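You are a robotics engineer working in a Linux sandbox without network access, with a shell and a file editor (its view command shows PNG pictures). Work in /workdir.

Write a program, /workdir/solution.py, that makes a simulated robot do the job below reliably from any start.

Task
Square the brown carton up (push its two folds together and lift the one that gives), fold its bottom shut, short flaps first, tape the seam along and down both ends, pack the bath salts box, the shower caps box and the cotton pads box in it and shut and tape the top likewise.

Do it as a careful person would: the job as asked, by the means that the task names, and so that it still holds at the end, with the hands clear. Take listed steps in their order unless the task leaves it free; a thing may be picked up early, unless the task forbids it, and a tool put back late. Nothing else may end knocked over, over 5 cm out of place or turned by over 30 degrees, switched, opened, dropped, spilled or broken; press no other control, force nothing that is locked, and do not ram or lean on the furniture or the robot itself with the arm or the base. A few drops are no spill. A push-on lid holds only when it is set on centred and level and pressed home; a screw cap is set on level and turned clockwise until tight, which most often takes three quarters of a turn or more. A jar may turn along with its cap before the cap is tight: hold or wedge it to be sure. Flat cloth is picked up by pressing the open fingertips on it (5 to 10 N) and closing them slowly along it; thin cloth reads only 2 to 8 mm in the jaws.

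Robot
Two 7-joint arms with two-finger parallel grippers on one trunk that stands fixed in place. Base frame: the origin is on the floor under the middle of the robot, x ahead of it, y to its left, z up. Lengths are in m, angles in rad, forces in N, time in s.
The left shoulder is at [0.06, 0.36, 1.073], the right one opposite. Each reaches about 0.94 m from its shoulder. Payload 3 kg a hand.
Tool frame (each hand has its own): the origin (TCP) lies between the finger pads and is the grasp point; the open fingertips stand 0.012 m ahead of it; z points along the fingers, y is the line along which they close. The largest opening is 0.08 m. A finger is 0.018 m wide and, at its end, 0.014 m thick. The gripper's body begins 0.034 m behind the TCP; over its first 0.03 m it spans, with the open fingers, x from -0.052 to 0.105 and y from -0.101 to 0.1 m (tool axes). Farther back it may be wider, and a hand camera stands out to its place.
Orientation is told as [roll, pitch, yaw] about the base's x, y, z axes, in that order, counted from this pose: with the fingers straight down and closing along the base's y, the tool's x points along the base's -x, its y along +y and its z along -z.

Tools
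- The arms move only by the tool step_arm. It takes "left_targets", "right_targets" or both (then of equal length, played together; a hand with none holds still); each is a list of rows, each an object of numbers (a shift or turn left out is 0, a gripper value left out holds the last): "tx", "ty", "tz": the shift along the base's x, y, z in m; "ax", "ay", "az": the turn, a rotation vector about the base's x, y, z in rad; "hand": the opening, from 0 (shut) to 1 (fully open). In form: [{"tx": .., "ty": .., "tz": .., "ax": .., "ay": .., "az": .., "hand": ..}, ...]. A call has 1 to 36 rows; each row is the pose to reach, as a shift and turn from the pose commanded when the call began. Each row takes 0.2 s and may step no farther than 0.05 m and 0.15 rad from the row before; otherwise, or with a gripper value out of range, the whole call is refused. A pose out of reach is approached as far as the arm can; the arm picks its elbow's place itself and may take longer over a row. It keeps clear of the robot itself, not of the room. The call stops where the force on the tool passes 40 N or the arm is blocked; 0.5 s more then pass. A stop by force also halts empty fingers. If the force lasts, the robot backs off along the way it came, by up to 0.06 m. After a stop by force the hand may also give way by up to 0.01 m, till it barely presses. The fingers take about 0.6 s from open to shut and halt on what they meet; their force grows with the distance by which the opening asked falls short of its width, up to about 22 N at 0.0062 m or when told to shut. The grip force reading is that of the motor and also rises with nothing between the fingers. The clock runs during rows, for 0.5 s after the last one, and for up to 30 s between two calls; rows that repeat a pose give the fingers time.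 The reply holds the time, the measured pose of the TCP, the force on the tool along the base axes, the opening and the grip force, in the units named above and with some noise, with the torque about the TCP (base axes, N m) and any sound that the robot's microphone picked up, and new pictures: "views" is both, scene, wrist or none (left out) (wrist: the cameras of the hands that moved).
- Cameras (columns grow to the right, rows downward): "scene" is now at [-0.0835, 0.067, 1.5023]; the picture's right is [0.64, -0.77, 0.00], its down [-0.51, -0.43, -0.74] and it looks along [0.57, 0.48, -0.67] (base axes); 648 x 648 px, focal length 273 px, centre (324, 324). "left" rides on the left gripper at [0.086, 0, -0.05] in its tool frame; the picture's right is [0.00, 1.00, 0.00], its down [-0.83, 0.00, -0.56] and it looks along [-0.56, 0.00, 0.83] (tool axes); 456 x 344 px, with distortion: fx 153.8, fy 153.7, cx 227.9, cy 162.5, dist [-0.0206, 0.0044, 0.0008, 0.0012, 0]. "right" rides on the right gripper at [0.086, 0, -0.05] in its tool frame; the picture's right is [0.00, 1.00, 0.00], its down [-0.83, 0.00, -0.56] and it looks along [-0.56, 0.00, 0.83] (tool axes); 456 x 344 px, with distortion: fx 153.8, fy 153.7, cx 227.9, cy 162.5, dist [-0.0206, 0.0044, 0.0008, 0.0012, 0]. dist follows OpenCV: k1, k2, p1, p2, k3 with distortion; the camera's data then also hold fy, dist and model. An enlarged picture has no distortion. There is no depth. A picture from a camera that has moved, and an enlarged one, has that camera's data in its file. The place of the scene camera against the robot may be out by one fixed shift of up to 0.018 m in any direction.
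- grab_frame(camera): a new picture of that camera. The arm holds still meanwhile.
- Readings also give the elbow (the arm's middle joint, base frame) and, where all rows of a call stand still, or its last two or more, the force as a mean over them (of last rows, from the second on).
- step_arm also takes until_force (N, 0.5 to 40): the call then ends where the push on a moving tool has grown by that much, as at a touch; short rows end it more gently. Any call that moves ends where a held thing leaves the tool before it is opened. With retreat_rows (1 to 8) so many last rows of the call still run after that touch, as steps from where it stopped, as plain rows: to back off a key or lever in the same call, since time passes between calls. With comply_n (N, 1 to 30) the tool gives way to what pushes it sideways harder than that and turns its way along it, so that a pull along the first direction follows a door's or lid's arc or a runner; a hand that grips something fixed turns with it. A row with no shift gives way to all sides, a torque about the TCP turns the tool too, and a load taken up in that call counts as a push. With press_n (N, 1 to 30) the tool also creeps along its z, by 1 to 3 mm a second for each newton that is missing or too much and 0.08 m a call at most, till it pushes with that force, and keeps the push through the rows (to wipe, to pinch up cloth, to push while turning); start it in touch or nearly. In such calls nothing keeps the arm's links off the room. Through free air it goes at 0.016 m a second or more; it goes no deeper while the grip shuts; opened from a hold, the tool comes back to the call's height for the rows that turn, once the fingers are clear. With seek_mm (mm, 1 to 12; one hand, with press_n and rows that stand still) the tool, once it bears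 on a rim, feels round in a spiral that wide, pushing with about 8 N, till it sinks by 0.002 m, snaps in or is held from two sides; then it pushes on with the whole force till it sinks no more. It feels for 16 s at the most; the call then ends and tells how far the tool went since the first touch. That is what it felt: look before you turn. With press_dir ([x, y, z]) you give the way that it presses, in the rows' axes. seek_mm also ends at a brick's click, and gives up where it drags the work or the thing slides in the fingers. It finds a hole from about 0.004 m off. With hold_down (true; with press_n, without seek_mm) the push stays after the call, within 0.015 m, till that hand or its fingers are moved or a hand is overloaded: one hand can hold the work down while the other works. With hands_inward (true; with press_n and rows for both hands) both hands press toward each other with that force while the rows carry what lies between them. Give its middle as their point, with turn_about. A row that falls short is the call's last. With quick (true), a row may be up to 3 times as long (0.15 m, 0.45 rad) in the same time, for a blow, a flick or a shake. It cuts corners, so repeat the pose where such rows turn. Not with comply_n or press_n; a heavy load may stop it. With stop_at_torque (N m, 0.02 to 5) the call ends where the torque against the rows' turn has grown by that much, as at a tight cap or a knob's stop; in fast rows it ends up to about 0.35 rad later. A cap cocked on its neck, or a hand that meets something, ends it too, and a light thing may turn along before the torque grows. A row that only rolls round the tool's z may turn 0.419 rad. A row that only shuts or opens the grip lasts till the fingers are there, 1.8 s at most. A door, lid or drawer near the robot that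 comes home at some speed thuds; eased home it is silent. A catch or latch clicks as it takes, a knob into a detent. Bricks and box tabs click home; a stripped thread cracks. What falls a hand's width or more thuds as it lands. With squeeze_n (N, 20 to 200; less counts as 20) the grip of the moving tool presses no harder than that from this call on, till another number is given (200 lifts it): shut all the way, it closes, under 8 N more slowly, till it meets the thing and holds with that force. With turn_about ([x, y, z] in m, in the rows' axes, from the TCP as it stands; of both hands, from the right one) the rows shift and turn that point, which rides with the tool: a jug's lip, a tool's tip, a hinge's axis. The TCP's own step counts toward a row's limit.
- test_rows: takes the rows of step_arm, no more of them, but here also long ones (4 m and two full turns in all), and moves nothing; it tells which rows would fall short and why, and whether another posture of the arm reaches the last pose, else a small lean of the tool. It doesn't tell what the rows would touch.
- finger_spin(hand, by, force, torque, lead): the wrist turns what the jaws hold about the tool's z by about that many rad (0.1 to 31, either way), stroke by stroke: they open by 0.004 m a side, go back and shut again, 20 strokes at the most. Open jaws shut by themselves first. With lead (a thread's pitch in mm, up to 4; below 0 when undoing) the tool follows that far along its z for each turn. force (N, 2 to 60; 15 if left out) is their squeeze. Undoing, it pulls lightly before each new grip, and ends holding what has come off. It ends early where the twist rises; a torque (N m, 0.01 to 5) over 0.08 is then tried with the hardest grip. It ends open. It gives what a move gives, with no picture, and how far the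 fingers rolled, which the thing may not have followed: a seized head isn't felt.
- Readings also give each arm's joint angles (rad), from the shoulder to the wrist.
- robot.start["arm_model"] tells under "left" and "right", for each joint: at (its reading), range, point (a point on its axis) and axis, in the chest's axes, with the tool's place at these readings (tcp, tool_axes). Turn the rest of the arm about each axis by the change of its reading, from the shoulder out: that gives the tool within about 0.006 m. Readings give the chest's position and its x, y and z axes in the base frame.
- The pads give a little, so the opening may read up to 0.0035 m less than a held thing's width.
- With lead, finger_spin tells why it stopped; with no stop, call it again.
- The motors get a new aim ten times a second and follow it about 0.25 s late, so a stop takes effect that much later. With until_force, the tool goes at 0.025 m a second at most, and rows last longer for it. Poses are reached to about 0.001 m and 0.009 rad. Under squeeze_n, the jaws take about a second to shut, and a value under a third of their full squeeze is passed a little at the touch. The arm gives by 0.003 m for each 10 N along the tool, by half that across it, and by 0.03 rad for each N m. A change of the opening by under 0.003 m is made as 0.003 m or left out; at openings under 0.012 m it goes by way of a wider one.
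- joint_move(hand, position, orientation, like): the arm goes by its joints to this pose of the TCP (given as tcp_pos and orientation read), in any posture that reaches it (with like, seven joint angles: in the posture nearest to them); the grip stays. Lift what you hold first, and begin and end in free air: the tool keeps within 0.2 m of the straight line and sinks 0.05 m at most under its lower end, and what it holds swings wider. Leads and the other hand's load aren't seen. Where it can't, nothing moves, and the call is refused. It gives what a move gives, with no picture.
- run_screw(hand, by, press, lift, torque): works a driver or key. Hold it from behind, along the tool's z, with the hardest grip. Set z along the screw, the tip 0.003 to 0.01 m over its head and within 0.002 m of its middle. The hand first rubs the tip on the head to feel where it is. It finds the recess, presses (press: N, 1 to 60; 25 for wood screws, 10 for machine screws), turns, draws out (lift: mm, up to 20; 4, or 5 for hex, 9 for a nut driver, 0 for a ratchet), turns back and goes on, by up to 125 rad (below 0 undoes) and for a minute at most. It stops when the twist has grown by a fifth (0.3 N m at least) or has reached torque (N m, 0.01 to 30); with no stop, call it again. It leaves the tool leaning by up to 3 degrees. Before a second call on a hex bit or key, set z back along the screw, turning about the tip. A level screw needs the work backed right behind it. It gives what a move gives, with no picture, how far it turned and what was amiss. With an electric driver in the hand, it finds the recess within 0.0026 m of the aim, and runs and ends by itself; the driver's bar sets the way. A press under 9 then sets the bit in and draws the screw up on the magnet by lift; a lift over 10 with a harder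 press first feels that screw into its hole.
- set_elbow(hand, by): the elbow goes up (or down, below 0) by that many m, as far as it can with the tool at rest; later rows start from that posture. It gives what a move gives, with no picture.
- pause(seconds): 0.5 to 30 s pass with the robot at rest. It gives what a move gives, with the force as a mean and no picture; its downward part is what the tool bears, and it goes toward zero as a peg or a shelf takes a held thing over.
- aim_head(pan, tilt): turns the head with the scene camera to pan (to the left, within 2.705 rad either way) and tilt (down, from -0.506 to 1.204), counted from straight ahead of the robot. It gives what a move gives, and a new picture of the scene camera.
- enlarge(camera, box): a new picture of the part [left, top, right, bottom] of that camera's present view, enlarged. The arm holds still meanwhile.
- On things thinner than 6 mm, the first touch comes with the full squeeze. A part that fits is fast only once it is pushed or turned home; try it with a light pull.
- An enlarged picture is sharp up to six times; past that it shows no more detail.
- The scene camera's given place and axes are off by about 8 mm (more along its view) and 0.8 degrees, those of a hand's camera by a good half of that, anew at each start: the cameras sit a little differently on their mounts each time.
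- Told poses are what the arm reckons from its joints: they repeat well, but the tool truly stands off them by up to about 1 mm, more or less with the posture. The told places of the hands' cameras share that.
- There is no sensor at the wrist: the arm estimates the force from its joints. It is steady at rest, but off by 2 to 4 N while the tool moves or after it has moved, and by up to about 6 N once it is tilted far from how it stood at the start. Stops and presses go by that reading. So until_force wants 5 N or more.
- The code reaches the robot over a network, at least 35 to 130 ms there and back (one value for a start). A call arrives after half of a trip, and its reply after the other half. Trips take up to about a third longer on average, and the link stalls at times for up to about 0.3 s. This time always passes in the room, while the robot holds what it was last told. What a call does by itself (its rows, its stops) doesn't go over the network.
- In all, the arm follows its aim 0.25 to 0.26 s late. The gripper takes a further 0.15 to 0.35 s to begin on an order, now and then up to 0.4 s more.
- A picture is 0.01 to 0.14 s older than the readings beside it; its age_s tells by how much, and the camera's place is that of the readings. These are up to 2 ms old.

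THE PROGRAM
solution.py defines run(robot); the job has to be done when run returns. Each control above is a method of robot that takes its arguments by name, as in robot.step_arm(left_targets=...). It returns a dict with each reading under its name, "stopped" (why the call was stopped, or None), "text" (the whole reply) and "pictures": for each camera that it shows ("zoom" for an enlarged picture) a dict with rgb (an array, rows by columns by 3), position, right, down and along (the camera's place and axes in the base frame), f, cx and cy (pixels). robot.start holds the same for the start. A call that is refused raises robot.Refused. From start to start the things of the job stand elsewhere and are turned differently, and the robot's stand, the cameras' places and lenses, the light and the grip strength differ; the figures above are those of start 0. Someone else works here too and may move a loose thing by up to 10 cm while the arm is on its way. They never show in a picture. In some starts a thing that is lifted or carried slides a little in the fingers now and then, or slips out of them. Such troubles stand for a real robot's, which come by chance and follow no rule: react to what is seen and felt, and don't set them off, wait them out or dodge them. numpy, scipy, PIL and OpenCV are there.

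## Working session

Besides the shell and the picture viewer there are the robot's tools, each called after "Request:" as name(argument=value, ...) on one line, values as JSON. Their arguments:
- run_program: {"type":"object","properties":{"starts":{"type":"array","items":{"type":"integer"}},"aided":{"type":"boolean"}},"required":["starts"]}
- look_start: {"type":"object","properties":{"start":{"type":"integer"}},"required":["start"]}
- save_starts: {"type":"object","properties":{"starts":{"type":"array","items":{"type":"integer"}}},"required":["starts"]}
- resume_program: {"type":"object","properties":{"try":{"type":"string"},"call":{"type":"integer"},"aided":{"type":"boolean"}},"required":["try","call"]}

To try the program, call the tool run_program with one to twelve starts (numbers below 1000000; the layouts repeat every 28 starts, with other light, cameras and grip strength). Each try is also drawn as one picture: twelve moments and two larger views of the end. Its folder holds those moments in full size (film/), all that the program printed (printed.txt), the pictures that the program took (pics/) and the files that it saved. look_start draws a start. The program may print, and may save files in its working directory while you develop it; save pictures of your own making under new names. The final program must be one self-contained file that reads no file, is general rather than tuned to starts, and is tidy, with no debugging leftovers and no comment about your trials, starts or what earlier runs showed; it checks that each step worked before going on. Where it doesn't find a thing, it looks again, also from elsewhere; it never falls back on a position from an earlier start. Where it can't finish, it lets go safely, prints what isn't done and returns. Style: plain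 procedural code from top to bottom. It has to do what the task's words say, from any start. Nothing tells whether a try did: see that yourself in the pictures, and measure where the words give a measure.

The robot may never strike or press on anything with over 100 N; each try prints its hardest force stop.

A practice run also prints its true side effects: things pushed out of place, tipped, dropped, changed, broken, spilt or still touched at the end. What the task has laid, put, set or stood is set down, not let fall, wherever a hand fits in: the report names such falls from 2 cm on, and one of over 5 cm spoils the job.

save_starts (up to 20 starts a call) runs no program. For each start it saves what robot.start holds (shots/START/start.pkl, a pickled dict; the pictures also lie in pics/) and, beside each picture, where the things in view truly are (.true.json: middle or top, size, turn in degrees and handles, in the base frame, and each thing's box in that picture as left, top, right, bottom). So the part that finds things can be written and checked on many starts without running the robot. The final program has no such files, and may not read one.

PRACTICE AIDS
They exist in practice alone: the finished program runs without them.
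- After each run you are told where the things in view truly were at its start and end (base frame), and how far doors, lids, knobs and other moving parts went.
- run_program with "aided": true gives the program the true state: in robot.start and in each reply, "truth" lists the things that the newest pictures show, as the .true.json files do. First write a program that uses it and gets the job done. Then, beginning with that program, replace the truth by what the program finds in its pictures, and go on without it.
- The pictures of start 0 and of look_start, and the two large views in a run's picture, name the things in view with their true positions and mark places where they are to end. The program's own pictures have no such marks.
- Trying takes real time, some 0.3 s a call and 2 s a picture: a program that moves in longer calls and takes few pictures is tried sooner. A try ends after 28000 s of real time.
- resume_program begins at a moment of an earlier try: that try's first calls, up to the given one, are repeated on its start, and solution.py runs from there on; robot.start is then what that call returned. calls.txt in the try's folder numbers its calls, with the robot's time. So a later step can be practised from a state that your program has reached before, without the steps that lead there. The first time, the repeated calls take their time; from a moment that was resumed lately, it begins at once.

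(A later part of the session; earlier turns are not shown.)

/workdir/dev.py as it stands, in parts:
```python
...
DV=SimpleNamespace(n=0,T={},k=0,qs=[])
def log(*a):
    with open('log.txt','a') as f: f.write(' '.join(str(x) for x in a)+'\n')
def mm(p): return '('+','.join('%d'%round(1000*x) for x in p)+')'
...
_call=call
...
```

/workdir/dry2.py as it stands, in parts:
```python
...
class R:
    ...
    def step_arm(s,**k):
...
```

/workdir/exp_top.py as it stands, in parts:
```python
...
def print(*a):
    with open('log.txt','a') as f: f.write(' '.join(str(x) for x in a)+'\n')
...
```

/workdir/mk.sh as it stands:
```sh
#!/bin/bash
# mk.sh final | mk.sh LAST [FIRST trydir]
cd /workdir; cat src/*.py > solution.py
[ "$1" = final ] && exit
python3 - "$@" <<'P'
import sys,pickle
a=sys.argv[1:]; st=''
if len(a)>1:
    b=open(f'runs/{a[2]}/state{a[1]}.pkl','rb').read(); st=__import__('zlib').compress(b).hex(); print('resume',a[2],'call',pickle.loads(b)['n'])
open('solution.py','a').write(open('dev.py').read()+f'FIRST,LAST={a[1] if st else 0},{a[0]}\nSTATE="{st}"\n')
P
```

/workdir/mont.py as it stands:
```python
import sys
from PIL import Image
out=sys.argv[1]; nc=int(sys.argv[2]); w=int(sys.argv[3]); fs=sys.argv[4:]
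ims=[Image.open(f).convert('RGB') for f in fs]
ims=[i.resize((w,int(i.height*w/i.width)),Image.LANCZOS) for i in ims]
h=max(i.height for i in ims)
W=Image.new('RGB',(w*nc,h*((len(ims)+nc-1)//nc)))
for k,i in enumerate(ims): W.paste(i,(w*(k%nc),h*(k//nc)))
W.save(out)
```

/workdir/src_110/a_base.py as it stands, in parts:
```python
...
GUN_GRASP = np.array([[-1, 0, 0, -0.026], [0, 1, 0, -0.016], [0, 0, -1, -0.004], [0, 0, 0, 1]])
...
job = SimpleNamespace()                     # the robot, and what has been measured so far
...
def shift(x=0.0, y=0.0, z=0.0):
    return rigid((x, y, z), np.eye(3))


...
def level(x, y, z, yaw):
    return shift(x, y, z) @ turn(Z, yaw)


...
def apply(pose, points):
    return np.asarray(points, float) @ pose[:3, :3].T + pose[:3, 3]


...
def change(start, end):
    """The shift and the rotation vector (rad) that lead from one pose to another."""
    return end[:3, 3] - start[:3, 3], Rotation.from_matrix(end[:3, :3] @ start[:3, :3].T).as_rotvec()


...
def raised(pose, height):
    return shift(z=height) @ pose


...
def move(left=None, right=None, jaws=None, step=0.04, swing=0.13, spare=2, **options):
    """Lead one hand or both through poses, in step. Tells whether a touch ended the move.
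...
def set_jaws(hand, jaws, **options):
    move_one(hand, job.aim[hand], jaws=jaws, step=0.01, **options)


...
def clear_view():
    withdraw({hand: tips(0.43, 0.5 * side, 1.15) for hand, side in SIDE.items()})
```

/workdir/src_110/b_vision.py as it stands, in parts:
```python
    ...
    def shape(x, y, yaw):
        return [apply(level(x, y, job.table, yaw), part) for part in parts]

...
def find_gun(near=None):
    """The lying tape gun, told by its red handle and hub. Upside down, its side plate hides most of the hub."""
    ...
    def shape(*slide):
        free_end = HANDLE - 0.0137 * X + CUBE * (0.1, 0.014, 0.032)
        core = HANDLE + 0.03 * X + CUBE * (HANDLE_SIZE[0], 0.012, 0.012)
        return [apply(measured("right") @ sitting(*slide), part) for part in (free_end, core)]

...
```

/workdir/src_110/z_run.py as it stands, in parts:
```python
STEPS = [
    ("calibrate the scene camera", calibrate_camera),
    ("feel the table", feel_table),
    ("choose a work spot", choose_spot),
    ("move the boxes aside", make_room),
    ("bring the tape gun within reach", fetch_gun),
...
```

View /workdir/pics/m.png

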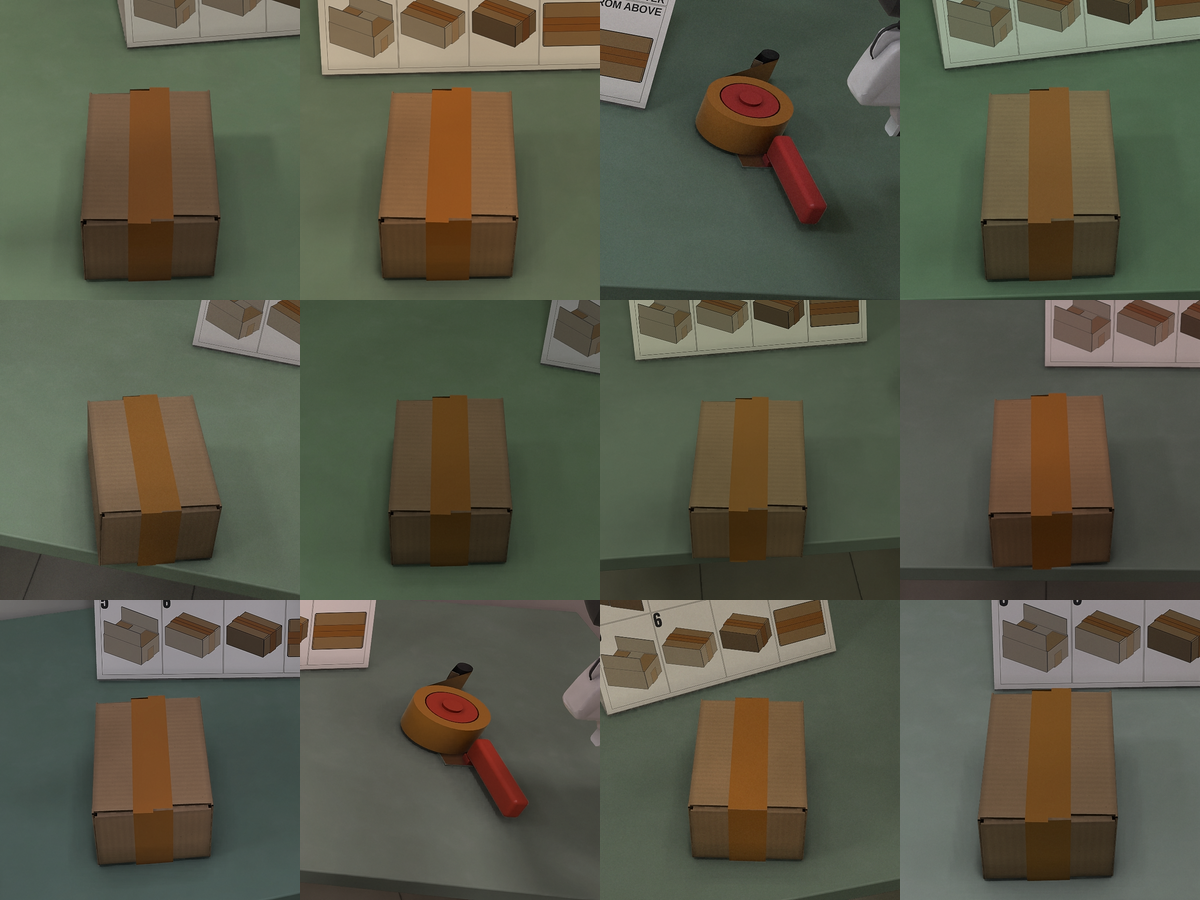

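```bash
cd /workdir && sed -n 144,156p runs/110_start128/calls.txt | tr '\n' ';'; echo; sed -n 280,293p runs/110_start133/calls.txt | tr '\n' ';'; echo; sed -n 151,162p runs/098_start103/calls.txt | tr '\n' ';'; echo; sed -n 142,153p runs/107_start119/calls.txt | tr '\n' ';'; echo; cat exp_grip3.py | cut -c1-200
```

```text
144 261.6 s step_arm;145 261.7 s enlarge;146 263.6 s step_arm;147 266.2 s step_arm;148 267.4 s step_arm;149 268.8 s step_arm;150 269.6 s step_arm;151 270.6 s step_arm;152 271.9 s step_arm;153 272.9 s step_arm;154 274.7 s step_arm;155 282.5 s step_arm;156 285.1 s step_arm;
280 576.9 s enlarge;281 578.8 s step_arm;282 581.4 s step_arm;283 582.5 s step_arm;284 583.9 s step_arm;285 584.6 s step_arm;286 585.8 s step_arm;287 587.3 s step_arm;288 588.8 s step_arm;289 591.3 s step_arm;290 599.1 s step_arm;291 601.2 s step_arm;292 601.4 s enlarge;293 605.1 s step_arm;
151 269.7 s step_arm;152 272.2 s step_arm;153 273.4 s step_arm;154 274.8 s step_arm;155 275.5 s step_arm;156 277.0 s step_arm;157 278.2 s step_arm;158 279.4 s step_arm;159 281.1 s step_arm;160 288.9 s step_arm;161 291.8 s step_arm;162 291.9 s enlarge;
142 261.6 s step_arm;143 261.7 s enlarge;144 263.6 s step_arm;145 266.1 s step_arm;146 267.3 s step_arm;147 268.7 s step_arm;148 269.5 s step_arm;149 270.6 s step_arm;150 271.6 s step_arm;151 273.5 s step_arm;152 281.3 s step_arm;153 284.9 s step_arm;

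def _exp():
    global call
    call=_call
    rng=np.random.default_rng(1); h="right"
    home=job.gun=find_gun(); stats={}
    move(right=[raised(home@GUN_GRASP,.12),raised(home@shift(-.008)@GUN_GRASP,.05)],jaws=.6)
    move(right=home@shift(-.008)@GUN_GRASP,step=.005)
    def mv(tag,pose,**k):
        move(right=pose,spare=5,**k)
    def call(control,**kw):
        r=_call(control,**kw)
        if r['stopped']: log(i,v,DV.tag,re.findall(r'at (\d+) N',r['stopped']) or r['stopped'][:60],r['right_opening'],mm(j*(1,1,1,.001)*10))
        return r
    for i in range(500):
        v="BD"[i%2]; j=rng.uniform(-1,1,4)*(.001,.0015,.001,1.0)
        g=home@level(*j); at=lambda x:g@shift(x)@GUN_GRASP
        try:
            DV.tag='back'; move(right=at(-.008),jaws=.4,step=.005)
            if v=="C":
                DV.tag='pre'; set_jaws(h,.315)
            DV.tag='push'; move(right=at(.002),step=.003)
            if v=="D":
                DV.tag='off'; move(right=at(-.002),step=.004)
            if v=="B":
                DV.tag='off'; move(right=at(.001),step=.003)
            DV.tag='close'; set_jaws(h,.255,squeeze_n=20)
            DV.tag='full'; set_jaws(h,0,squeeze_n=200)
            DV.tag='home'; move(right=home@shift(-.004*(v=='D'))@GUN_GRASP,step=.003)
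            DV.tag='open'; set_jaws(h,.6)
        except Trouble as e: log(i,v,'T',str(e)[:50]); set_jaws(h,.6)
    move(right=raised(job.aim[h],.1),step=.02); clear_view()
    log('end',mm(np.concatenate(change(home,find_gun(home)))))
STEPS[2]=("exp",_exp)
```

```bash
cd /workdir && cat > solution.py <<'E'
import numpy as np
from scipy.spatial.transform import Rotation as R
def run(robot):
    s=robot.start
    print('STOP',s.get('stopped'))
    print('\n'.join(l[:200] for l in s['text'].split('\n') if l.startswith(('right_','heard','time'))))
    r=robot.grab_frame(camera='right')
    for t in r.get('truth',[]):
        if 'gun' in t['name']: print(t, R.from_euler('z',-t['yaw'],degrees=True).apply(np.array(s['right_tcp_pos'])-t['centre']))
    robot.enlarge(camera='right',box=[168,170,288,290])
    r=robot.step_arm(right_targets=[{'hand':.255}],squeeze_n=20); print(r['stopped'],r['right_opening'],r['right_force'],r['right_tcp_pos'])
    robot.enlarge(camera='right',box=[168,170,288,290])
E
```

```text
(no output)
```

Request:
resume_program(try="110_start128", call=151, aided=true)

```text
start 128: the program ran to its end; ended at 272 s after 4 calls; force stops 1, the hardest at 58 N; side effects: tape gun is still touched; picture: runs/111_start128/film.png
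truly, at the start (base frame, m): brown carton middle [0.693, -0.146, 0.736], turned -97.0 degrees; bath salts box middle [0.627, 0.09, 0.759], turned 158.0 degrees; brown carton inside top [0.652, -0.141, 0.807], turned -97.0 degrees; shower caps box middle [0.636, 0.223, 0.75], turned 13.0 degrees; cotton pads box middle [0.779, 0.185, 0.761], turned -93.0 degrees; brown carton back bottom flap middle [0.594, -0.276, 0.744], turned to 0.0 degrees (shut 90.0, open 0.0); brown carton back wall middle [0.677, -0.285, 0.744], turned to 178.0 degrees (shut 90.0, open 0.0); brown carton back top flap middle [0.76, -0.295, 0.744], turned to 0.0 degrees (shut 90.0, open 0.0); red tape gun middle [0.72, -0.474, 0.763], turned 9.0 degrees; brown carton front bottom flap middle [0.61, -0.137, 0.736], turned to 0.0 degrees (shut 90.0, open 0.0); brown carton left bottom flap middle [0.618, -0.102, 0.742], turned to 0.0 degrees (shut 90.0, open 0.0); brown carton left wall middle [0.698, -0.112, 0.742], turned to 2.0 degrees (shut 90.0, open 0.0); brown carton front top flap middle [0.777, -0.156, 0.736], turned to 0.0 degrees (shut 90.0, open 0.0); brown carton left top flap middle [0.777, -0.121, 0.742], turned to 0.0 degrees (shut 90.0, open 0.0)
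truly, at the end (base frame, m): brown carton middle [0.629, -0.073, 0.853], turned 0.0 degrees; bath salts box middle [0.575, 0.3, 0.759], turned -180.0 degrees; brown carton inside top [0.629, -0.001, 0.895], turned 0.0 degrees; shower caps box middle [0.528, 0.4, 0.75], turned -1.0 degrees; cotton pads box middle [0.64, 0.4, 0.761], turned 0.0 degrees; red tape gun middle [0.724, -0.472, 0.763], turned 9.0 degrees; brown carton back bottom flap middle [0.636, 0.044, 0.924], turned to 49.4 degrees (shut 90.0, open 0.0); brown carton back wall middle [0.636, 0.071, 0.853], turned to 92.8 degrees (shut 90.0, open 0.0); brown carton front top flap middle [0.629, -0.072, 0.769], turned to 1.1 degrees (shut 90.0, open 0.0); brown carton left bottom flap middle [0.561, -0.003, 0.895], turned to 92.9 degrees (shut 90.0, open 0.0); brown carton left wall middle [0.526, -0.001, 0.853], turned to 87.2 degrees (shut 90.0, open 0.0)
truly, parts that move: brown carton back bottom flap turns from 90 (shut) to 0 (open) degrees: 0 at the start, 0 to 86.3 on the way, 49.4 at the end; brown carton back wall turns from 90 (shut) to 0 (open) degrees: 178 at the start, 46.3 to 178 on the way, 92.8 at the end; brown carton back top flap turns from 90 (shut) to 0 (open) degrees: 0 at the start, 0 to 1 on the way, 1 at the end; brown carton front bottom flap turns from 90 (shut) to 0 (open) degrees: 0 at the start, 0 to 87.9 on the way, 50.3 at the end; brown carton left bottom flap turns from 90 (shut) to 0 (open) degrees: 0 at the start, 0 to 153.8 on the way, 92.9 at the end; brown carton left wall turns from 90 (shut) to 0 (open) degrees: 2 at the start, 2 to 133.7 on the way, 87.2 at the end; brown carton front top flap turns from 90 (shut) to 0 (open) degrees: 0 at the start, 0 to 1.1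 on the way, 1.1 at the end; brown carton left top flap turns from 90 (shut) to 0 (open) degrees: 0 at the start, 0 to 0 on the way, 0 at the end
STOP stopped in row 1 (right hand): the force on the tool passed its limit at 58 N (the readings are from after the stop); the commanded pose is now the measured one
time_s: 270.6
right_tcp_pos: [0.6981, -0.4941, 0.7594]
right_orientation: [0.005, 0.002, 0.161]
right_force: [0.6, 0.6, 3.6]
right_mean force: [-2.03, 0.88, 7.42]
right_wrist_torque: [0.06, 0.17, 0.17]
right_opening: 0.025
right_finger_force: 0.0
right_joint angles: [0.131, 0.831, -0.358, 1.745, 0.449, 0.649, -0.644]
right_elbow: [0.347, -0.3508, 1.2289]
{'name': 'red tape gun', 'centre': [0.724, -0.472, 0.763], 'size': [0.307, 0.125, 0.058], 'yaw': 9.0, 'tilt': 0, 'foot_top_z': [0.734, 0.792], 'handles': [[0.634, -0.504, 0.763]]} [-0.02903833 -0.01777626 -0.0036    ]
None 0.0221 [0.7, 0.0, 2.5] [0.6978, -0.4941, 0.7589]
```

```bash
cd /workdir && python3 - <<'E'
import cv2,glob
im=cv2.imread('runs/102_start118/pics/239_zoom.png'); h,w=im.shape[:2]
c=im[int(h*.35):int(h*.65),int(w*.35):int(w*.65)]
cv2.imwrite('pics/crop.png',cv2.resize(c,(600,600),interpolation=cv2.INTER_CUBIC))
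E
python3 mont.py pics/m.png 2 600 pics/crop.png $(ls runs/111_start128/pics/*_zoom.png | tail -2 | head -1) && echo ok
```

```text
ok
```

View /workdir/pics/m.png

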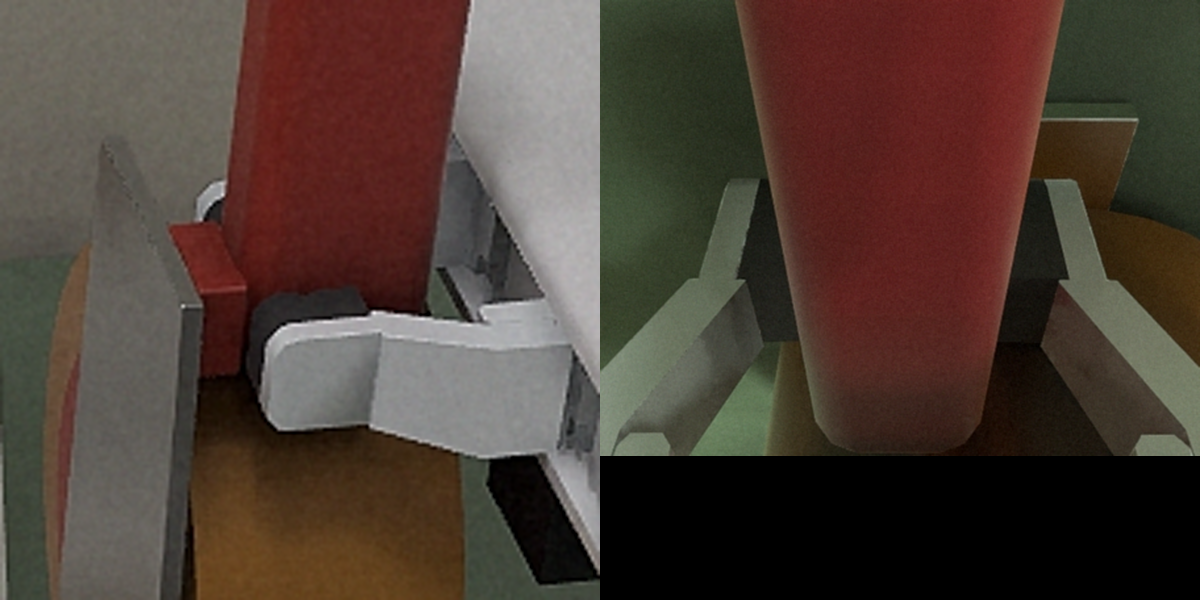

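```bash
cd /workdir && grep -h -E "close|full|push|off" runs/09[57]_start*/log.txt | cut -c1-90 | head -30; cat > exp_grip4.py <<'E'

def _exp():
    global call
    call=_call
    rng=np.random.default_rng(2); h="right"
    home=job.gun=find_gun()
    t=[t for t in job.robot.grab_frame(camera='scene')['truth'] if 'gun' in t['name']][0]
    log('vision error',mm((home[:3,3]-t['centre'])@home[:3,:3]*10),t['foot_top_z'],round(job.table,4))
    move(right=[raised(home@GUN_GRASP,.12),raised(home@shift(-.008)@GUN_GRASP,.05)],jaws=.6)
    move(right=home@shift(-.008)@GUN_GRASP,step=.005)
    def call(control,**kw):
        r=_call(control,**kw)
        if r['stopped']: log('S',i,v,DV.tag,re.findall(r'at (\d+) N',r['stopped']) or r['stopped'][:60],r['right_opening'],mm(j*(1,1,1,.001)*10))
        return r
    for i in range(500):
        v=(-3,-1.5,0,1.5,3)[i%5]; j=rng.uniform(-1,1,4)*(.001,.003,.00075,1.0)+(0,0,v/1000,0)
        g=home@level(*j); at=lambda x:g@shift(x)@GUN_GRASP
        try:
            DV.tag='back'; move(right=at(-.008),jaws=.4,step=.005)
            DV.tag='push'; move(right=at(.002),step=.003)
            DV.tag='off'; move(right=at(.001),step=.003)
            DV.tag='close'; set_jaws(h,.255,squeeze_n=20)
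            DV.tag='full'; set_jaws(h,0,squeeze_n=200)
            DV.tag='home'; move(right=raised(home@GUN_GRASP,j[2]),step=.003)
            DV.tag='open'; set_jaws(h,.6)
        except Trouble as e: log(i,v,'T',str(e)[:50]); set_jaws(h,.6)
    move(right=raised(job.aim[h],.1),step=.02); clear_view()
    log('end',mm(np.concatenate(change(home,find_gun(home)))))
STEPS[2]=("exp",_exp)
E
./mk.sh 2 && cat exp_grip4.py >> solution.py
```

```text
152 C close ['40'] 0.022 (3,-4,1,8)
244 B close ['40'] 0.022 (-6,13,2,-1)
309 A close ['40'] 0.022 (1,5,6,1)
309 A close stopped in row 1 (right hand): the held thing left the tool; 0.022 (1,5,6,1)
216 A close ['40'] 0.0218 (-1,6,-3,9)
306 A close ['50'] 0.025 (-3,13,1,8)
397 B close ['40'] 0.0218 (-3,14,-3,-6)
413 C close ['40'] 0.0218 (-6,13,-9,8)
238 B close ['40'] 0.022 (7,-6,-5,3)
206 B close ['40'] 0.022 (4,-11,3,3)
273 D close ['40'] 0.022 (1,-4,5,-7)
280 B close ['40'] 0.022 (-4,-7,-3,0)
25 D close ['43'] 0.0218 (3,-2,7,3)
```

Request:
run_program(starts=[128,133,121,103], aided=true)

```text
start 128: the program ran to its end; ended at 40 s after 38 calls; force stops 0; side effects: none; picture: runs/112_start128/film.png
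truly, at the start (base frame, m): brown carton middle [0.693, -0.146, 0.736], turned -97.0 degrees; bath salts box middle [0.627, 0.09, 0.759], turned 158.0 degrees; brown carton inside top [0.652, -0.141, 0.807], turned -97.0 degrees; shower caps box middle [0.636, 0.223, 0.75], turned 13.0 degrees; cotton pads box middle [0.779, 0.185, 0.761], turned -93.0 degrees; brown carton back bottom flap middle [0.594, -0.276, 0.744], turned to 0.0 degrees (shut 90.0, open 0.0); brown carton back wall middle [0.677, -0.285, 0.744], turned to 178.0 degrees (shut 90.0, open 0.0); brown carton back top flap middle [0.76, -0.295, 0.744], turned to 0.0 degrees (shut 90.0, open 0.0); red tape gun middle [0.72, -0.474, 0.763], turned 9.0 degrees; brown carton front bottom flap middle [0.61, -0.137, 0.736], turned to 0.0 degrees (shut 90.0, open 0.0); brown carton left bottom flap middle [0.618, -0.102, 0.742], turned to 0.0 degrees (shut 90.0, open 0.0); brown carton left wall middle [0.698, -0.112, 0.742], turned to 2.0 degrees (shut 90.0, open 0.0); brown carton front top flap middle [0.777, -0.156, 0.736], turned to 0.0 degrees (shut 90.0, open 0.0); brown carton left top flap middle [0.777, -0.121, 0.742], turned to 0.0 degrees (shut 90.0, open 0.0)
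truly, at the end (base frame, m): brown carton middle [0.694, -0.146, 0.736], turned -97.0 degrees; bath salts box middle [0.627, 0.09, 0.759], turned 158.0 degrees; brown carton inside top [0.652, -0.142, 0.807], turned -97.0 degrees; shower caps box middle [0.636, 0.223, 0.75], turned 13.0 degrees; cotton pads box middle [0.779, 0.185, 0.761], turned -93.0 degrees
truly, parts that move: brown carton back bottom flap turns from 90 (shut) to 0 (open) degrees: 0 at the start, 0 to 0 on the way, 0 at the end; brown carton back wall turns from 90 (shut) to 0 (open) degrees: 178 at the start, 178 to 178 on the way, 178 at the end; brown carton back top flap turns from 90 (shut) to 0 (open) degrees: 0 at the start, 0 to 0 on the way, 0 at the end; brown carton front bottom flap turns from 90 (shut) to 0 (open) degrees: 0 at the start, 0 to 0 on the way, 0 at the end; brown carton left bottom flap turns from 90 (shut) to 0 (open) degrees: 0 at the start, 0 to 0 on the way, 0 at the end; brown carton left wall turns from 90 (shut) to 0 (open) degrees: 2 at the start, 2 to 2 on the way, 2 at the end; brown carton front top flap turns from 90 (shut) to 0 (open) degrees: 0 at the start, 0 to 0 on the way, 0 at the end; brown carton left top flap turns from 90 (shut) to 0 (open) degrees: 0 at the start, 0 to 0 on the way, 0 at the end

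start 133: the program ran to its end; ended at 37 s after 36 calls; force stops 0; side effects: none; picture: runs/112_start133/film.png
truly, at the start (base frame, m): bath salts box middle [0.573, 0.207, 0.77], turned -72.0 degrees; brown carton inside top [0.655, -0.034, 0.819], turned -99.0 degrees; shower caps box middle [0.554, 0.362, 0.761], turned -92.0 degrees; cotton pads box middle [0.728, 0.231, 0.772], turned -113.0 degrees; brown carton back bottom flap middle [0.593, -0.166, 0.756], turned to 0.0 degrees (shut 90.0, open 0.0); brown carton right bottom flap middle [0.592, -0.201, 0.749], turned to -0.0 degrees (shut 90.0, open 0.0); brown carton back wall middle [0.676, -0.179, 0.756], turned to 178.0 degrees (shut 90.0, open 0.0); brown carton front bottom flap middle [0.614, -0.028, 0.747], turned to 0.0 degrees (shut 90.0, open 0.0); brown carton back top flap middle [0.759, -0.191, 0.756], turned to 0.0 degrees (shut 90.0, open 0.0); brown carton left bottom flap middle [0.623, 0.006, 0.753], turned to 0.0 degrees (shut 90.0, open 0.0); brown carton left wall middle [0.702, -0.006, 0.753], turned to 2.0 degrees (shut 90.0, open 0.0); brown carton front top flap middle [0.78, -0.053, 0.747], turned to 0.0 degrees (shut 90.0, open 0.0); red tape gun middle [0.729, -0.391, 0.774], turned 25.0 degrees; brown carton left top flap middle [0.781, -0.017, 0.753], turned to 0.0 degrees (shut 90.0, open 0.0); leaflet middle [1.005, -0.078, 0.878], turned -89.0 degrees
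truly, at the end (base frame, m): bath salts box middle [0.573, 0.207, 0.77], turned -72.0 degrees; brown carton inside top [0.656, -0.034, 0.819], turned -99.0 degrees; shower caps box middle [0.554, 0.362, 0.761], turned -92.0 degrees; cotton pads box middle [0.728, 0.231, 0.772], turned -113.0 degrees
truly, parts that move: brown carton back bottom flap turns from 90 (shut) to 0 (open) degrees: 0 at the start, 0 to 0 on the way, 0 at the end; brown carton right bottom flap turns from 90 (shut) to 0 (open) degrees: -0 at the start, -0 to -0 on the way, -0 at the end; brown carton back wall turns from 90 (shut) to 0 (open) degrees: 178 at the start, 178 to 178 on the way, 178 at the end; brown carton front bottom flap turns from 90 (shut) to 0 (open) degrees: 0 at the start, 0 to 0 on the way, 0 at the end; brown carton back top flap turns from 90 (shut) to 0 (open) degrees: 0 at the start, 0 to 0 on the way, 0 at the end; brown carton left bottom flap turns from 90 (shut) to 0 (open) degrees: 0 at the start, 0 to 0 on the way, 0 at the end; brown carton left wall turns from 90 (shut) to 0 (open) degrees: 2 at the start, 2 to 2 on the way, 2 at the end; brown carton front top flap turns from 90 (shut) to 0 (open) degrees: 0 at the start, 0 to 0 on the way, 0 at the end

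start 121: the program ran to its end; ended at 40 s after 37 calls; force stops 0; side effects: none; picture: runs/112_start121/film.png
truly, at the start (base frame, m): bath salts box middle [0.504, 0.248, 0.771], turned -14.0 degrees; brown carton inside top [0.679, 0.119, 0.819], turned -85.0 degrees; shower caps box middle [0.565, 0.379, 0.762], turned 73.0 degrees; cotton pads box middle [0.725, 0.338, 0.773], turned -99.0 degrees; brown carton back bottom flap middle [0.649, -0.024, 0.756], turned to 0.0 degrees (shut 90.0, open 0.0); brown carton front bottom flap middle [0.637, 0.115, 0.748], turned to 0.0 degrees (shut 90.0, open 0.0); brown carton left bottom flap middle [0.638, 0.151, 0.754], turned to 0.0 degrees (shut 90.0, open 0.0); brown carton back wall middle [0.733, -0.017, 0.756], turned to 178.0 degrees (shut 90.0, open 0.0); brown carton left wall middle [0.718, 0.157, 0.754], turned to 2.0 degrees (shut 90.0, open 0.0); brown carton back top flap middle [0.816, -0.01, 0.756], turned to 0.0 degrees (shut 90.0, open 0.0); red tape gun middle [0.739, -0.3, 0.775], turned 34.0 degrees
truly, at the end (base frame, m): bath salts box middle [0.504, 0.248, 0.771], turned -14.0 degrees; brown carton inside top [0.679, 0.119, 0.819], turned -85.0 degrees; shower caps box middle [0.565, 0.379, 0.762], turned 73.0 degrees; cotton pads box middle [0.725, 0.338, 0.773], turned -99.0 degrees
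truly, parts that move: brown carton back bottom flap turns from 90 (shut) to 0 (open) degrees: 0 at the start, 0 to 0 on the way, 0 at the end; brown carton front bottom flap turns from 90 (shut) to 0 (open) degrees: 0 at the start, 0 to 0 on the way, 0 at the end; brown carton left bottom flap turns from 90 (shut) to 0 (open) degrees: 0 at the start, 0 to 0 on the way, 0 at the end; brown carton back wall turns from 90 (shut) to 0 (open) degrees: 178 at the start, 178 to 178 on the way, 178 at the end; brown carton left wall turns from 90 (shut) to 0 (open) degrees: 2 at the start, 2 to 2 on the way, 2 at the end; brown carton back top flap turns from 90 (shut) to 0 (open) degrees: 0 at the start, 0 to 0 on the way, 0 at the end; brown carton left top flap turns from 90 (shut) to 0 (open) degrees: 0 at the start, 0 to 0 on the way, 0 at the end; brown carton front top flap turns from 90 (shut) to 0 (open) degrees: 0 at the start, 0 to 0 on the way, 0 at the end

start 103: the program ran to its end; ended at 38 s after 37 calls; force stops 0; side effects: none; picture: runs/112_start103/film.png
truly, at the start (base frame, m): bath salts box middle [0.647, 0.186, 0.77], turned 106.0 degrees; brown carton inside top [0.668, -0.011, 0.819], turned -93.0 degrees; shower caps box middle [0.738, 0.254, 0.761], turned 147.0 degrees; cotton pads box middle [0.876, 0.204, 0.772], turned -23.0 degrees; brown carton back wall middle [0.702, -0.153, 0.756], turned to 178.0 degrees (shut 90.0, open 0.0); brown carton back bottom flap middle [0.619, -0.148, 0.756], turned to 0.0 degrees (shut 90.0, open 0.0); brown carton back top flap middle [0.786, -0.158, 0.756], turned to 0.0 degrees (shut 90.0, open 0.0); brown carton front bottom flap middle [0.627, -0.008, 0.747], turned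 to 0.0 degrees (shut 90.0, open 0.0); brown carton left wall middle [0.712, 0.022, 0.753], turned to 2.0 degrees (shut 90.0, open 0.0); brown carton left bottom flap middle [0.633, 0.026, 0.753], turned to 0.0 degrees (shut 90.0, open 0.0); brown carton front top flap middle [0.794, -0.018, 0.747], turned to 0.0 degrees (shut 90.0, open 0.0); brown carton left top flap middle [0.792, 0.017, 0.753], turned to 0.0 degrees (shut 90.0, open 0.0); red tape gun middle [0.85, -0.337, 0.774], turned 14.0 degrees
truly, at the end (base frame, m): bath salts box middle [0.647, 0.186, 0.77], turned 106.0 degrees; brown carton inside top [0.668, -0.011, 0.819], turned -93.0 degrees; shower caps box middle [0.738, 0.254, 0.761], turned 147.0 degrees; cotton pads box middle [0.876, 0.204, 0.772], turned -23.0 degrees
truly, parts that move: brown carton back wall turns from 90 (shut) to 0 (open) degrees: 178 at the start, 178 to 178 on the way, 178 at the end; brown carton back bottom flap turns from 90 (shut) to 0 (open) degrees: 0 at the start, 0 to 0 on the way, 0 at the end; brown carton back top flap turns from 90 (shut) to 0 (open) degrees: 0 at the start, 0 to 0 on the way, 0 at the end; brown carton front bottom flap turns from 90 (shut) to 0 (open) degrees: 0 at the start, 0 to 0 on the way, 0 at the end; brown carton left wall turns from 90 (shut) to 0 (open) degrees: 2 at the start, 2 to 2 on the way, 2 at the end; brown carton left bottom flap turns from 90 (shut) to 0 (open) degrees: 0 at the start, 0 to 0 on the way, 0 at the end; brown carton front top flap turns from 90 (shut) to 0 (open) degrees: 0 at the start, 0 to 0 on the way, 0 at the end; brown carton left top flap turns from 90 (shut) to 0 (open) degrees: 0 at the start, 0 to 0 on the way, 0 at the end
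```

```bash
cd /workdir && tail -2 runs/112_start128/log.txt | cut -c1-160; python3 - <<'E'
s=open('exp_grip4.py').read().split('\n')
a=[l for l in s if "t=[t for" in l or 'vision error' in l]; s=[l for l in s if l not in a]
k=[i for i,l in enumerate(s) if 'def call' in l][0]
s[k:k]=["    for t in job.robot.grab_frame(camera='right')['truth']:","        if 'gun' in t['name']: "+a[1].strip()]
open('exp_grip4.py','w').write('\n'.join(s))
E
./mk.sh 2 && cat exp_grip4.py >> solution.py
```

```text
34 tape g (720,-474) 9 q0.98 err(0,0) 0.1 z-0.3
FAIL @34 IndexError('list index out of range') [('_exp', 1588)] w178 b:0,0,0,0 t:0,-,0,0 [-0.016, -0.545, -0.284, 2.347, -0.148, 1.319, -0.225] [-0.026, -0.543,
```

Request:
run_program(starts=[128,133,121], aided=true)

```text
start 128: the program ran to its end; ended at 4011 s after 3544 calls; force stops 1, the hardest at 40 N; side effects: none; picture: runs/113_start128/film.png
truly, at the start (base frame, m): brown carton middle [0.693, -0.146, 0.736], turned -97.0 degrees; bath salts box middle [0.627, 0.09, 0.759], turned 158.0 degrees; brown carton inside top [0.652, -0.141, 0.807], turned -97.0 degrees; shower caps box middle [0.636, 0.223, 0.75], turned 13.0 degrees; cotton pads box middle [0.779, 0.185, 0.761], turned -93.0 degrees; brown carton back bottom flap middle [0.594, -0.276, 0.744], turned to 0.0 degrees (shut 90.0, open 0.0); brown carton back wall middle [0.677, -0.285, 0.744], turned to 178.0 degrees (shut 90.0, open 0.0); brown carton back top flap middle [0.76, -0.295, 0.744], turned to 0.0 degrees (shut 90.0, open 0.0); red tape gun middle [0.72, -0.474, 0.763], turned 9.0 degrees; brown carton front bottom flap middle [0.61, -0.137, 0.736], turned to 0.0 degrees (shut 90.0, open 0.0); brown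 carton left bottom flap middle [0.618, -0.102, 0.742], turned to 0.0 degrees (shut 90.0, open 0.0); brown carton left wall middle [0.698, -0.112, 0.742], turned to 2.0 degrees (shut 90.0, open 0.0); brown carton front top flap middle [0.777, -0.156, 0.736], turned to 0.0 degrees (shut 90.0, open 0.0); brown carton left top flap middle [0.777, -0.121, 0.742], turned to 0.0 degrees (shut 90.0, open 0.0)
truly, at the end (base frame, m): brown carton middle [0.694, -0.146, 0.736], turned -97.0 degrees; bath salts box middle [0.627, 0.09, 0.759], turned 158.0 degrees; brown carton inside top [0.652, -0.141, 0.807], turned -97.0 degrees; shower caps box middle [0.636, 0.223, 0.75], turned 13.0 degrees; cotton pads box middle [0.779, 0.185, 0.761], turned -93.0 degrees
truly, parts that move: brown carton back bottom flap turns from 90 (shut) to 0 (open) degrees: 0 at the start, 0 to 0 on the way, 0 at the end; brown carton back wall turns from 90 (shut) to 0 (open) degrees: 178 at the start, 178 to 178 on the way, 178 at the end; brown carton back top flap turns from 90 (shut) to 0 (open) degrees: 0 at the start, 0 to 0 on the way, 0 at the end; brown carton front bottom flap turns from 90 (shut) to 0 (open) degrees: 0 at the start, 0 to 0 on the way, 0 at the end; brown carton left bottom flap turns from 90 (shut) to 0 (open) degrees: 0 at the start, 0 to 0 on the way, 0 at the end; brown carton left wall turns from 90 (shut) to 0 (open) degrees: 2 at the start, 2 to 2 on the way, 2 at the end; brown carton front top flap turns from 90 (shut) to 0 (open) degrees: 0 at the start, 0 to 0 on the way, 0 at the end; brown carton left top flap turns from 90 (shut) to 0 (open) degrees: 0 at the start, 0 to 0 on the way, 0 at the end

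start 133: the program ran to its end; ended at 3874 s after 3542 calls; force stops 2, the hardest at 40 N; side effects: none; picture: runs/113_start133/film.png
truly, at the start (base frame, m): bath salts box middle [0.573, 0.207, 0.77], turned -72.0 degrees; brown carton inside top [0.655, -0.034, 0.819], turned -99.0 degrees; shower caps box middle [0.554, 0.362, 0.761], turned -92.0 degrees; cotton pads box middle [0.728, 0.231, 0.772], turned -113.0 degrees; brown carton back bottom flap middle [0.593, -0.166, 0.756], turned to 0.0 degrees (shut 90.0, open 0.0); brown carton right bottom flap middle [0.592, -0.201, 0.749], turned to -0.0 degrees (shut 90.0, open 0.0); brown carton back wall middle [0.676, -0.179, 0.756], turned to 178.0 degrees (shut 90.0, open 0.0); brown carton front bottom flap middle [0.614, -0.028, 0.747], turned to 0.0 degrees (shut 90.0, open 0.0); brown carton back top flap middle [0.759, -0.191, 0.756], turned to 0.0 degrees (shut 90.0, open 0.0); brown carton left bottom flap middle [0.623, 0.006, 0.753], turned to 0.0 degrees (shut 90.0, open 0.0); brown carton left wall middle [0.702, -0.006, 0.753], turned to 2.0 degrees (shut 90.0, open 0.0); brown carton front top flap middle [0.78, -0.053, 0.747], turned to 0.0 degrees (shut 90.0, open 0.0); red tape gun middle [0.729, -0.391, 0.774], turned 25.0 degrees; brown carton left top flap middle [0.781, -0.017, 0.753], turned to 0.0 degrees (shut 90.0, open 0.0); leaflet middle [1.005, -0.078, 0.878], turned -89.0 degrees
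truly, at the end (base frame, m): bath salts box middle [0.573, 0.207, 0.77], turned -72.0 degrees; brown carton inside top [0.655, -0.034, 0.819], turned -99.0 degrees; shower caps box middle [0.554, 0.362, 0.761], turned -92.0 degrees; cotton pads box middle [0.728, 0.231, 0.772], turned -113.0 degrees
truly, parts that move: brown carton back bottom flap turns from 90 (shut) to 0 (open) degrees: 0 at the start, 0 to 0 on the way, 0 at the end; brown carton right bottom flap turns from 90 (shut) to 0 (open) degrees: -0 at the start, -0 to -0 on the way, -0 at the end; brown carton back wall turns from 90 (shut) to 0 (open) degrees: 178 at the start, 178 to 178 on the way, 178 at the end; brown carton front bottom flap turns from 90 (shut) to 0 (open) degrees: 0 at the start, 0 to 0 on the way, 0 at the end; brown carton back top flap turns from 90 (shut) to 0 (open) degrees: 0 at the start, 0 to 0 on the way, 0 at the end; brown carton left bottom flap turns from 90 (shut) to 0 (open) degrees: 0 at the start, 0 to 0 on the way, 0 at the end; brown carton left wall turns from 90 (shut) to 0 (open) degrees: 2 at the start, 2 to 2 on the way, 2 at the end; brown carton front top flap turns from 90 (shut) to 0 (open) degrees: 0 at the start, 0 to 0 on the way, 0 at the end

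start 121: the program ran to its end; ended at 4040 s after 3541 calls; force stops 0; side effects: none; picture: runs/113_start121/film.png
truly, at the start (base frame, m): bath salts box middle [0.504, 0.248, 0.771], turned -14.0 degrees; brown carton inside top [0.679, 0.119, 0.819], turned -85.0 degrees; shower caps box middle [0.565, 0.379, 0.762], turned 73.0 degrees; cotton pads box middle [0.725, 0.338, 0.773], turned -99.0 degrees; brown carton back bottom flap middle [0.649, -0.024, 0.756], turned to 0.0 degrees (shut 90.0, open 0.0); brown carton front bottom flap middle [0.637, 0.115, 0.748], turned to 0.0 degrees (shut 90.0, open 0.0); brown carton left bottom flap middle [0.638, 0.151, 0.754], turned to 0.0 degrees (shut 90.0, open 0.0); brown carton back wall middle [0.733, -0.017, 0.756], turned to 178.0 degrees (shut 90.0, open 0.0); brown carton left wall middle [0.718, 0.157, 0.754], turned to 2.0 degrees (shut 90.0, open 0.0); brown carton back top flap middle [0.816, -0.01, 0.756], turned to 0.0 degrees (shut 90.0, open 0.0); red tape gun middle [0.739, -0.3, 0.775], turned 34.0 degrees
truly, at the end (base frame, m): bath salts box middle [0.504, 0.248, 0.771], turned -14.0 degrees; brown carton inside top [0.679, 0.119, 0.819], turned -85.0 degrees; shower caps box middle [0.565, 0.379, 0.762], turned 73.0 degrees; cotton pads box middle [0.725, 0.338, 0.773], turned -99.0 degrees
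truly, parts that move: brown carton back bottom flap turns from 90 (shut) to 0 (open) degrees: 0 at the start, 0 to 0 on the way, 0 at the end; brown carton front bottom flap turns from 90 (shut) to 0 (open) degrees: 0 at the start, 0 to 0 on the way, 0 at the end; brown carton left bottom flap turns from 90 (shut) to 0 (open) degrees: 0 at the start, 0 to 0 on the way, 0 at the end; brown carton back wall turns from 90 (shut) to 0 (open) degrees: 178 at the start, 178 to 178 on the way, 178 at the end; brown carton left wall turns from 90 (shut) to 0 (open) degrees: 2 at the start, 2 to 2 on the way, 2 at the end; brown carton back top flap turns from 90 (shut) to 0 (open) degrees: 0 at the start, 0 to 0 on the way, 0 at the end; brown carton left top flap turns from 90 (shut) to 0 (open) degrees: 0 at the start, 0 to 0 on the way, 0 at the end; brown carton front top flap turns from 90 (shut) to 0 (open) degrees: 0 at the start, 0 to 0 on the way, 0 at the end
```

```bash
cd /workdir && ./mk.sh final && cmp solution.py solution_110.py && echo same; grep -h -E "^S |vision error|^end| T " runs/113_start*/log.txt | cut -c1-120
```

```text
same
vision error (3,6,-2) [0.746, 0.804] 0.7453
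end (15,-2,0,0,0,5)
vision error (3,0,3) [0.734, 0.792] 0.7338
S 317 0 close ['40'] 0.0221 (-4,7,3,2)
S 317 0 close stopped in row 3 (right hand): the held thing left the tool; 0.0221 (-4,7,3,2)
end (2,-1,0,0,0,4)
vision error (-5,11,0) [0.745, 0.803] 0.7445
S 248 1.5 close ['40'] 0.024 (-7,4,10,-6)
S 422 0 close ['40'] 0.024 (-5,12,5,8)
end (0,5,0,0,0,-3)
```

```bash
cd /workdir && sed -i 's/default_rng(2)/default_rng(int(job.table*1e6))/; s/v=(-3,-1.5,0,1.5,3)\[i%5\]/v=(0.4,3)[i%2]/; s/(.001,.003,.00075,1.0)/(.001,.002,.00075,1.0)/' exp_grip4.py && ./mk.sh 2 && cat exp_grip4.py >> solution.py
```

```text
(no output)
```

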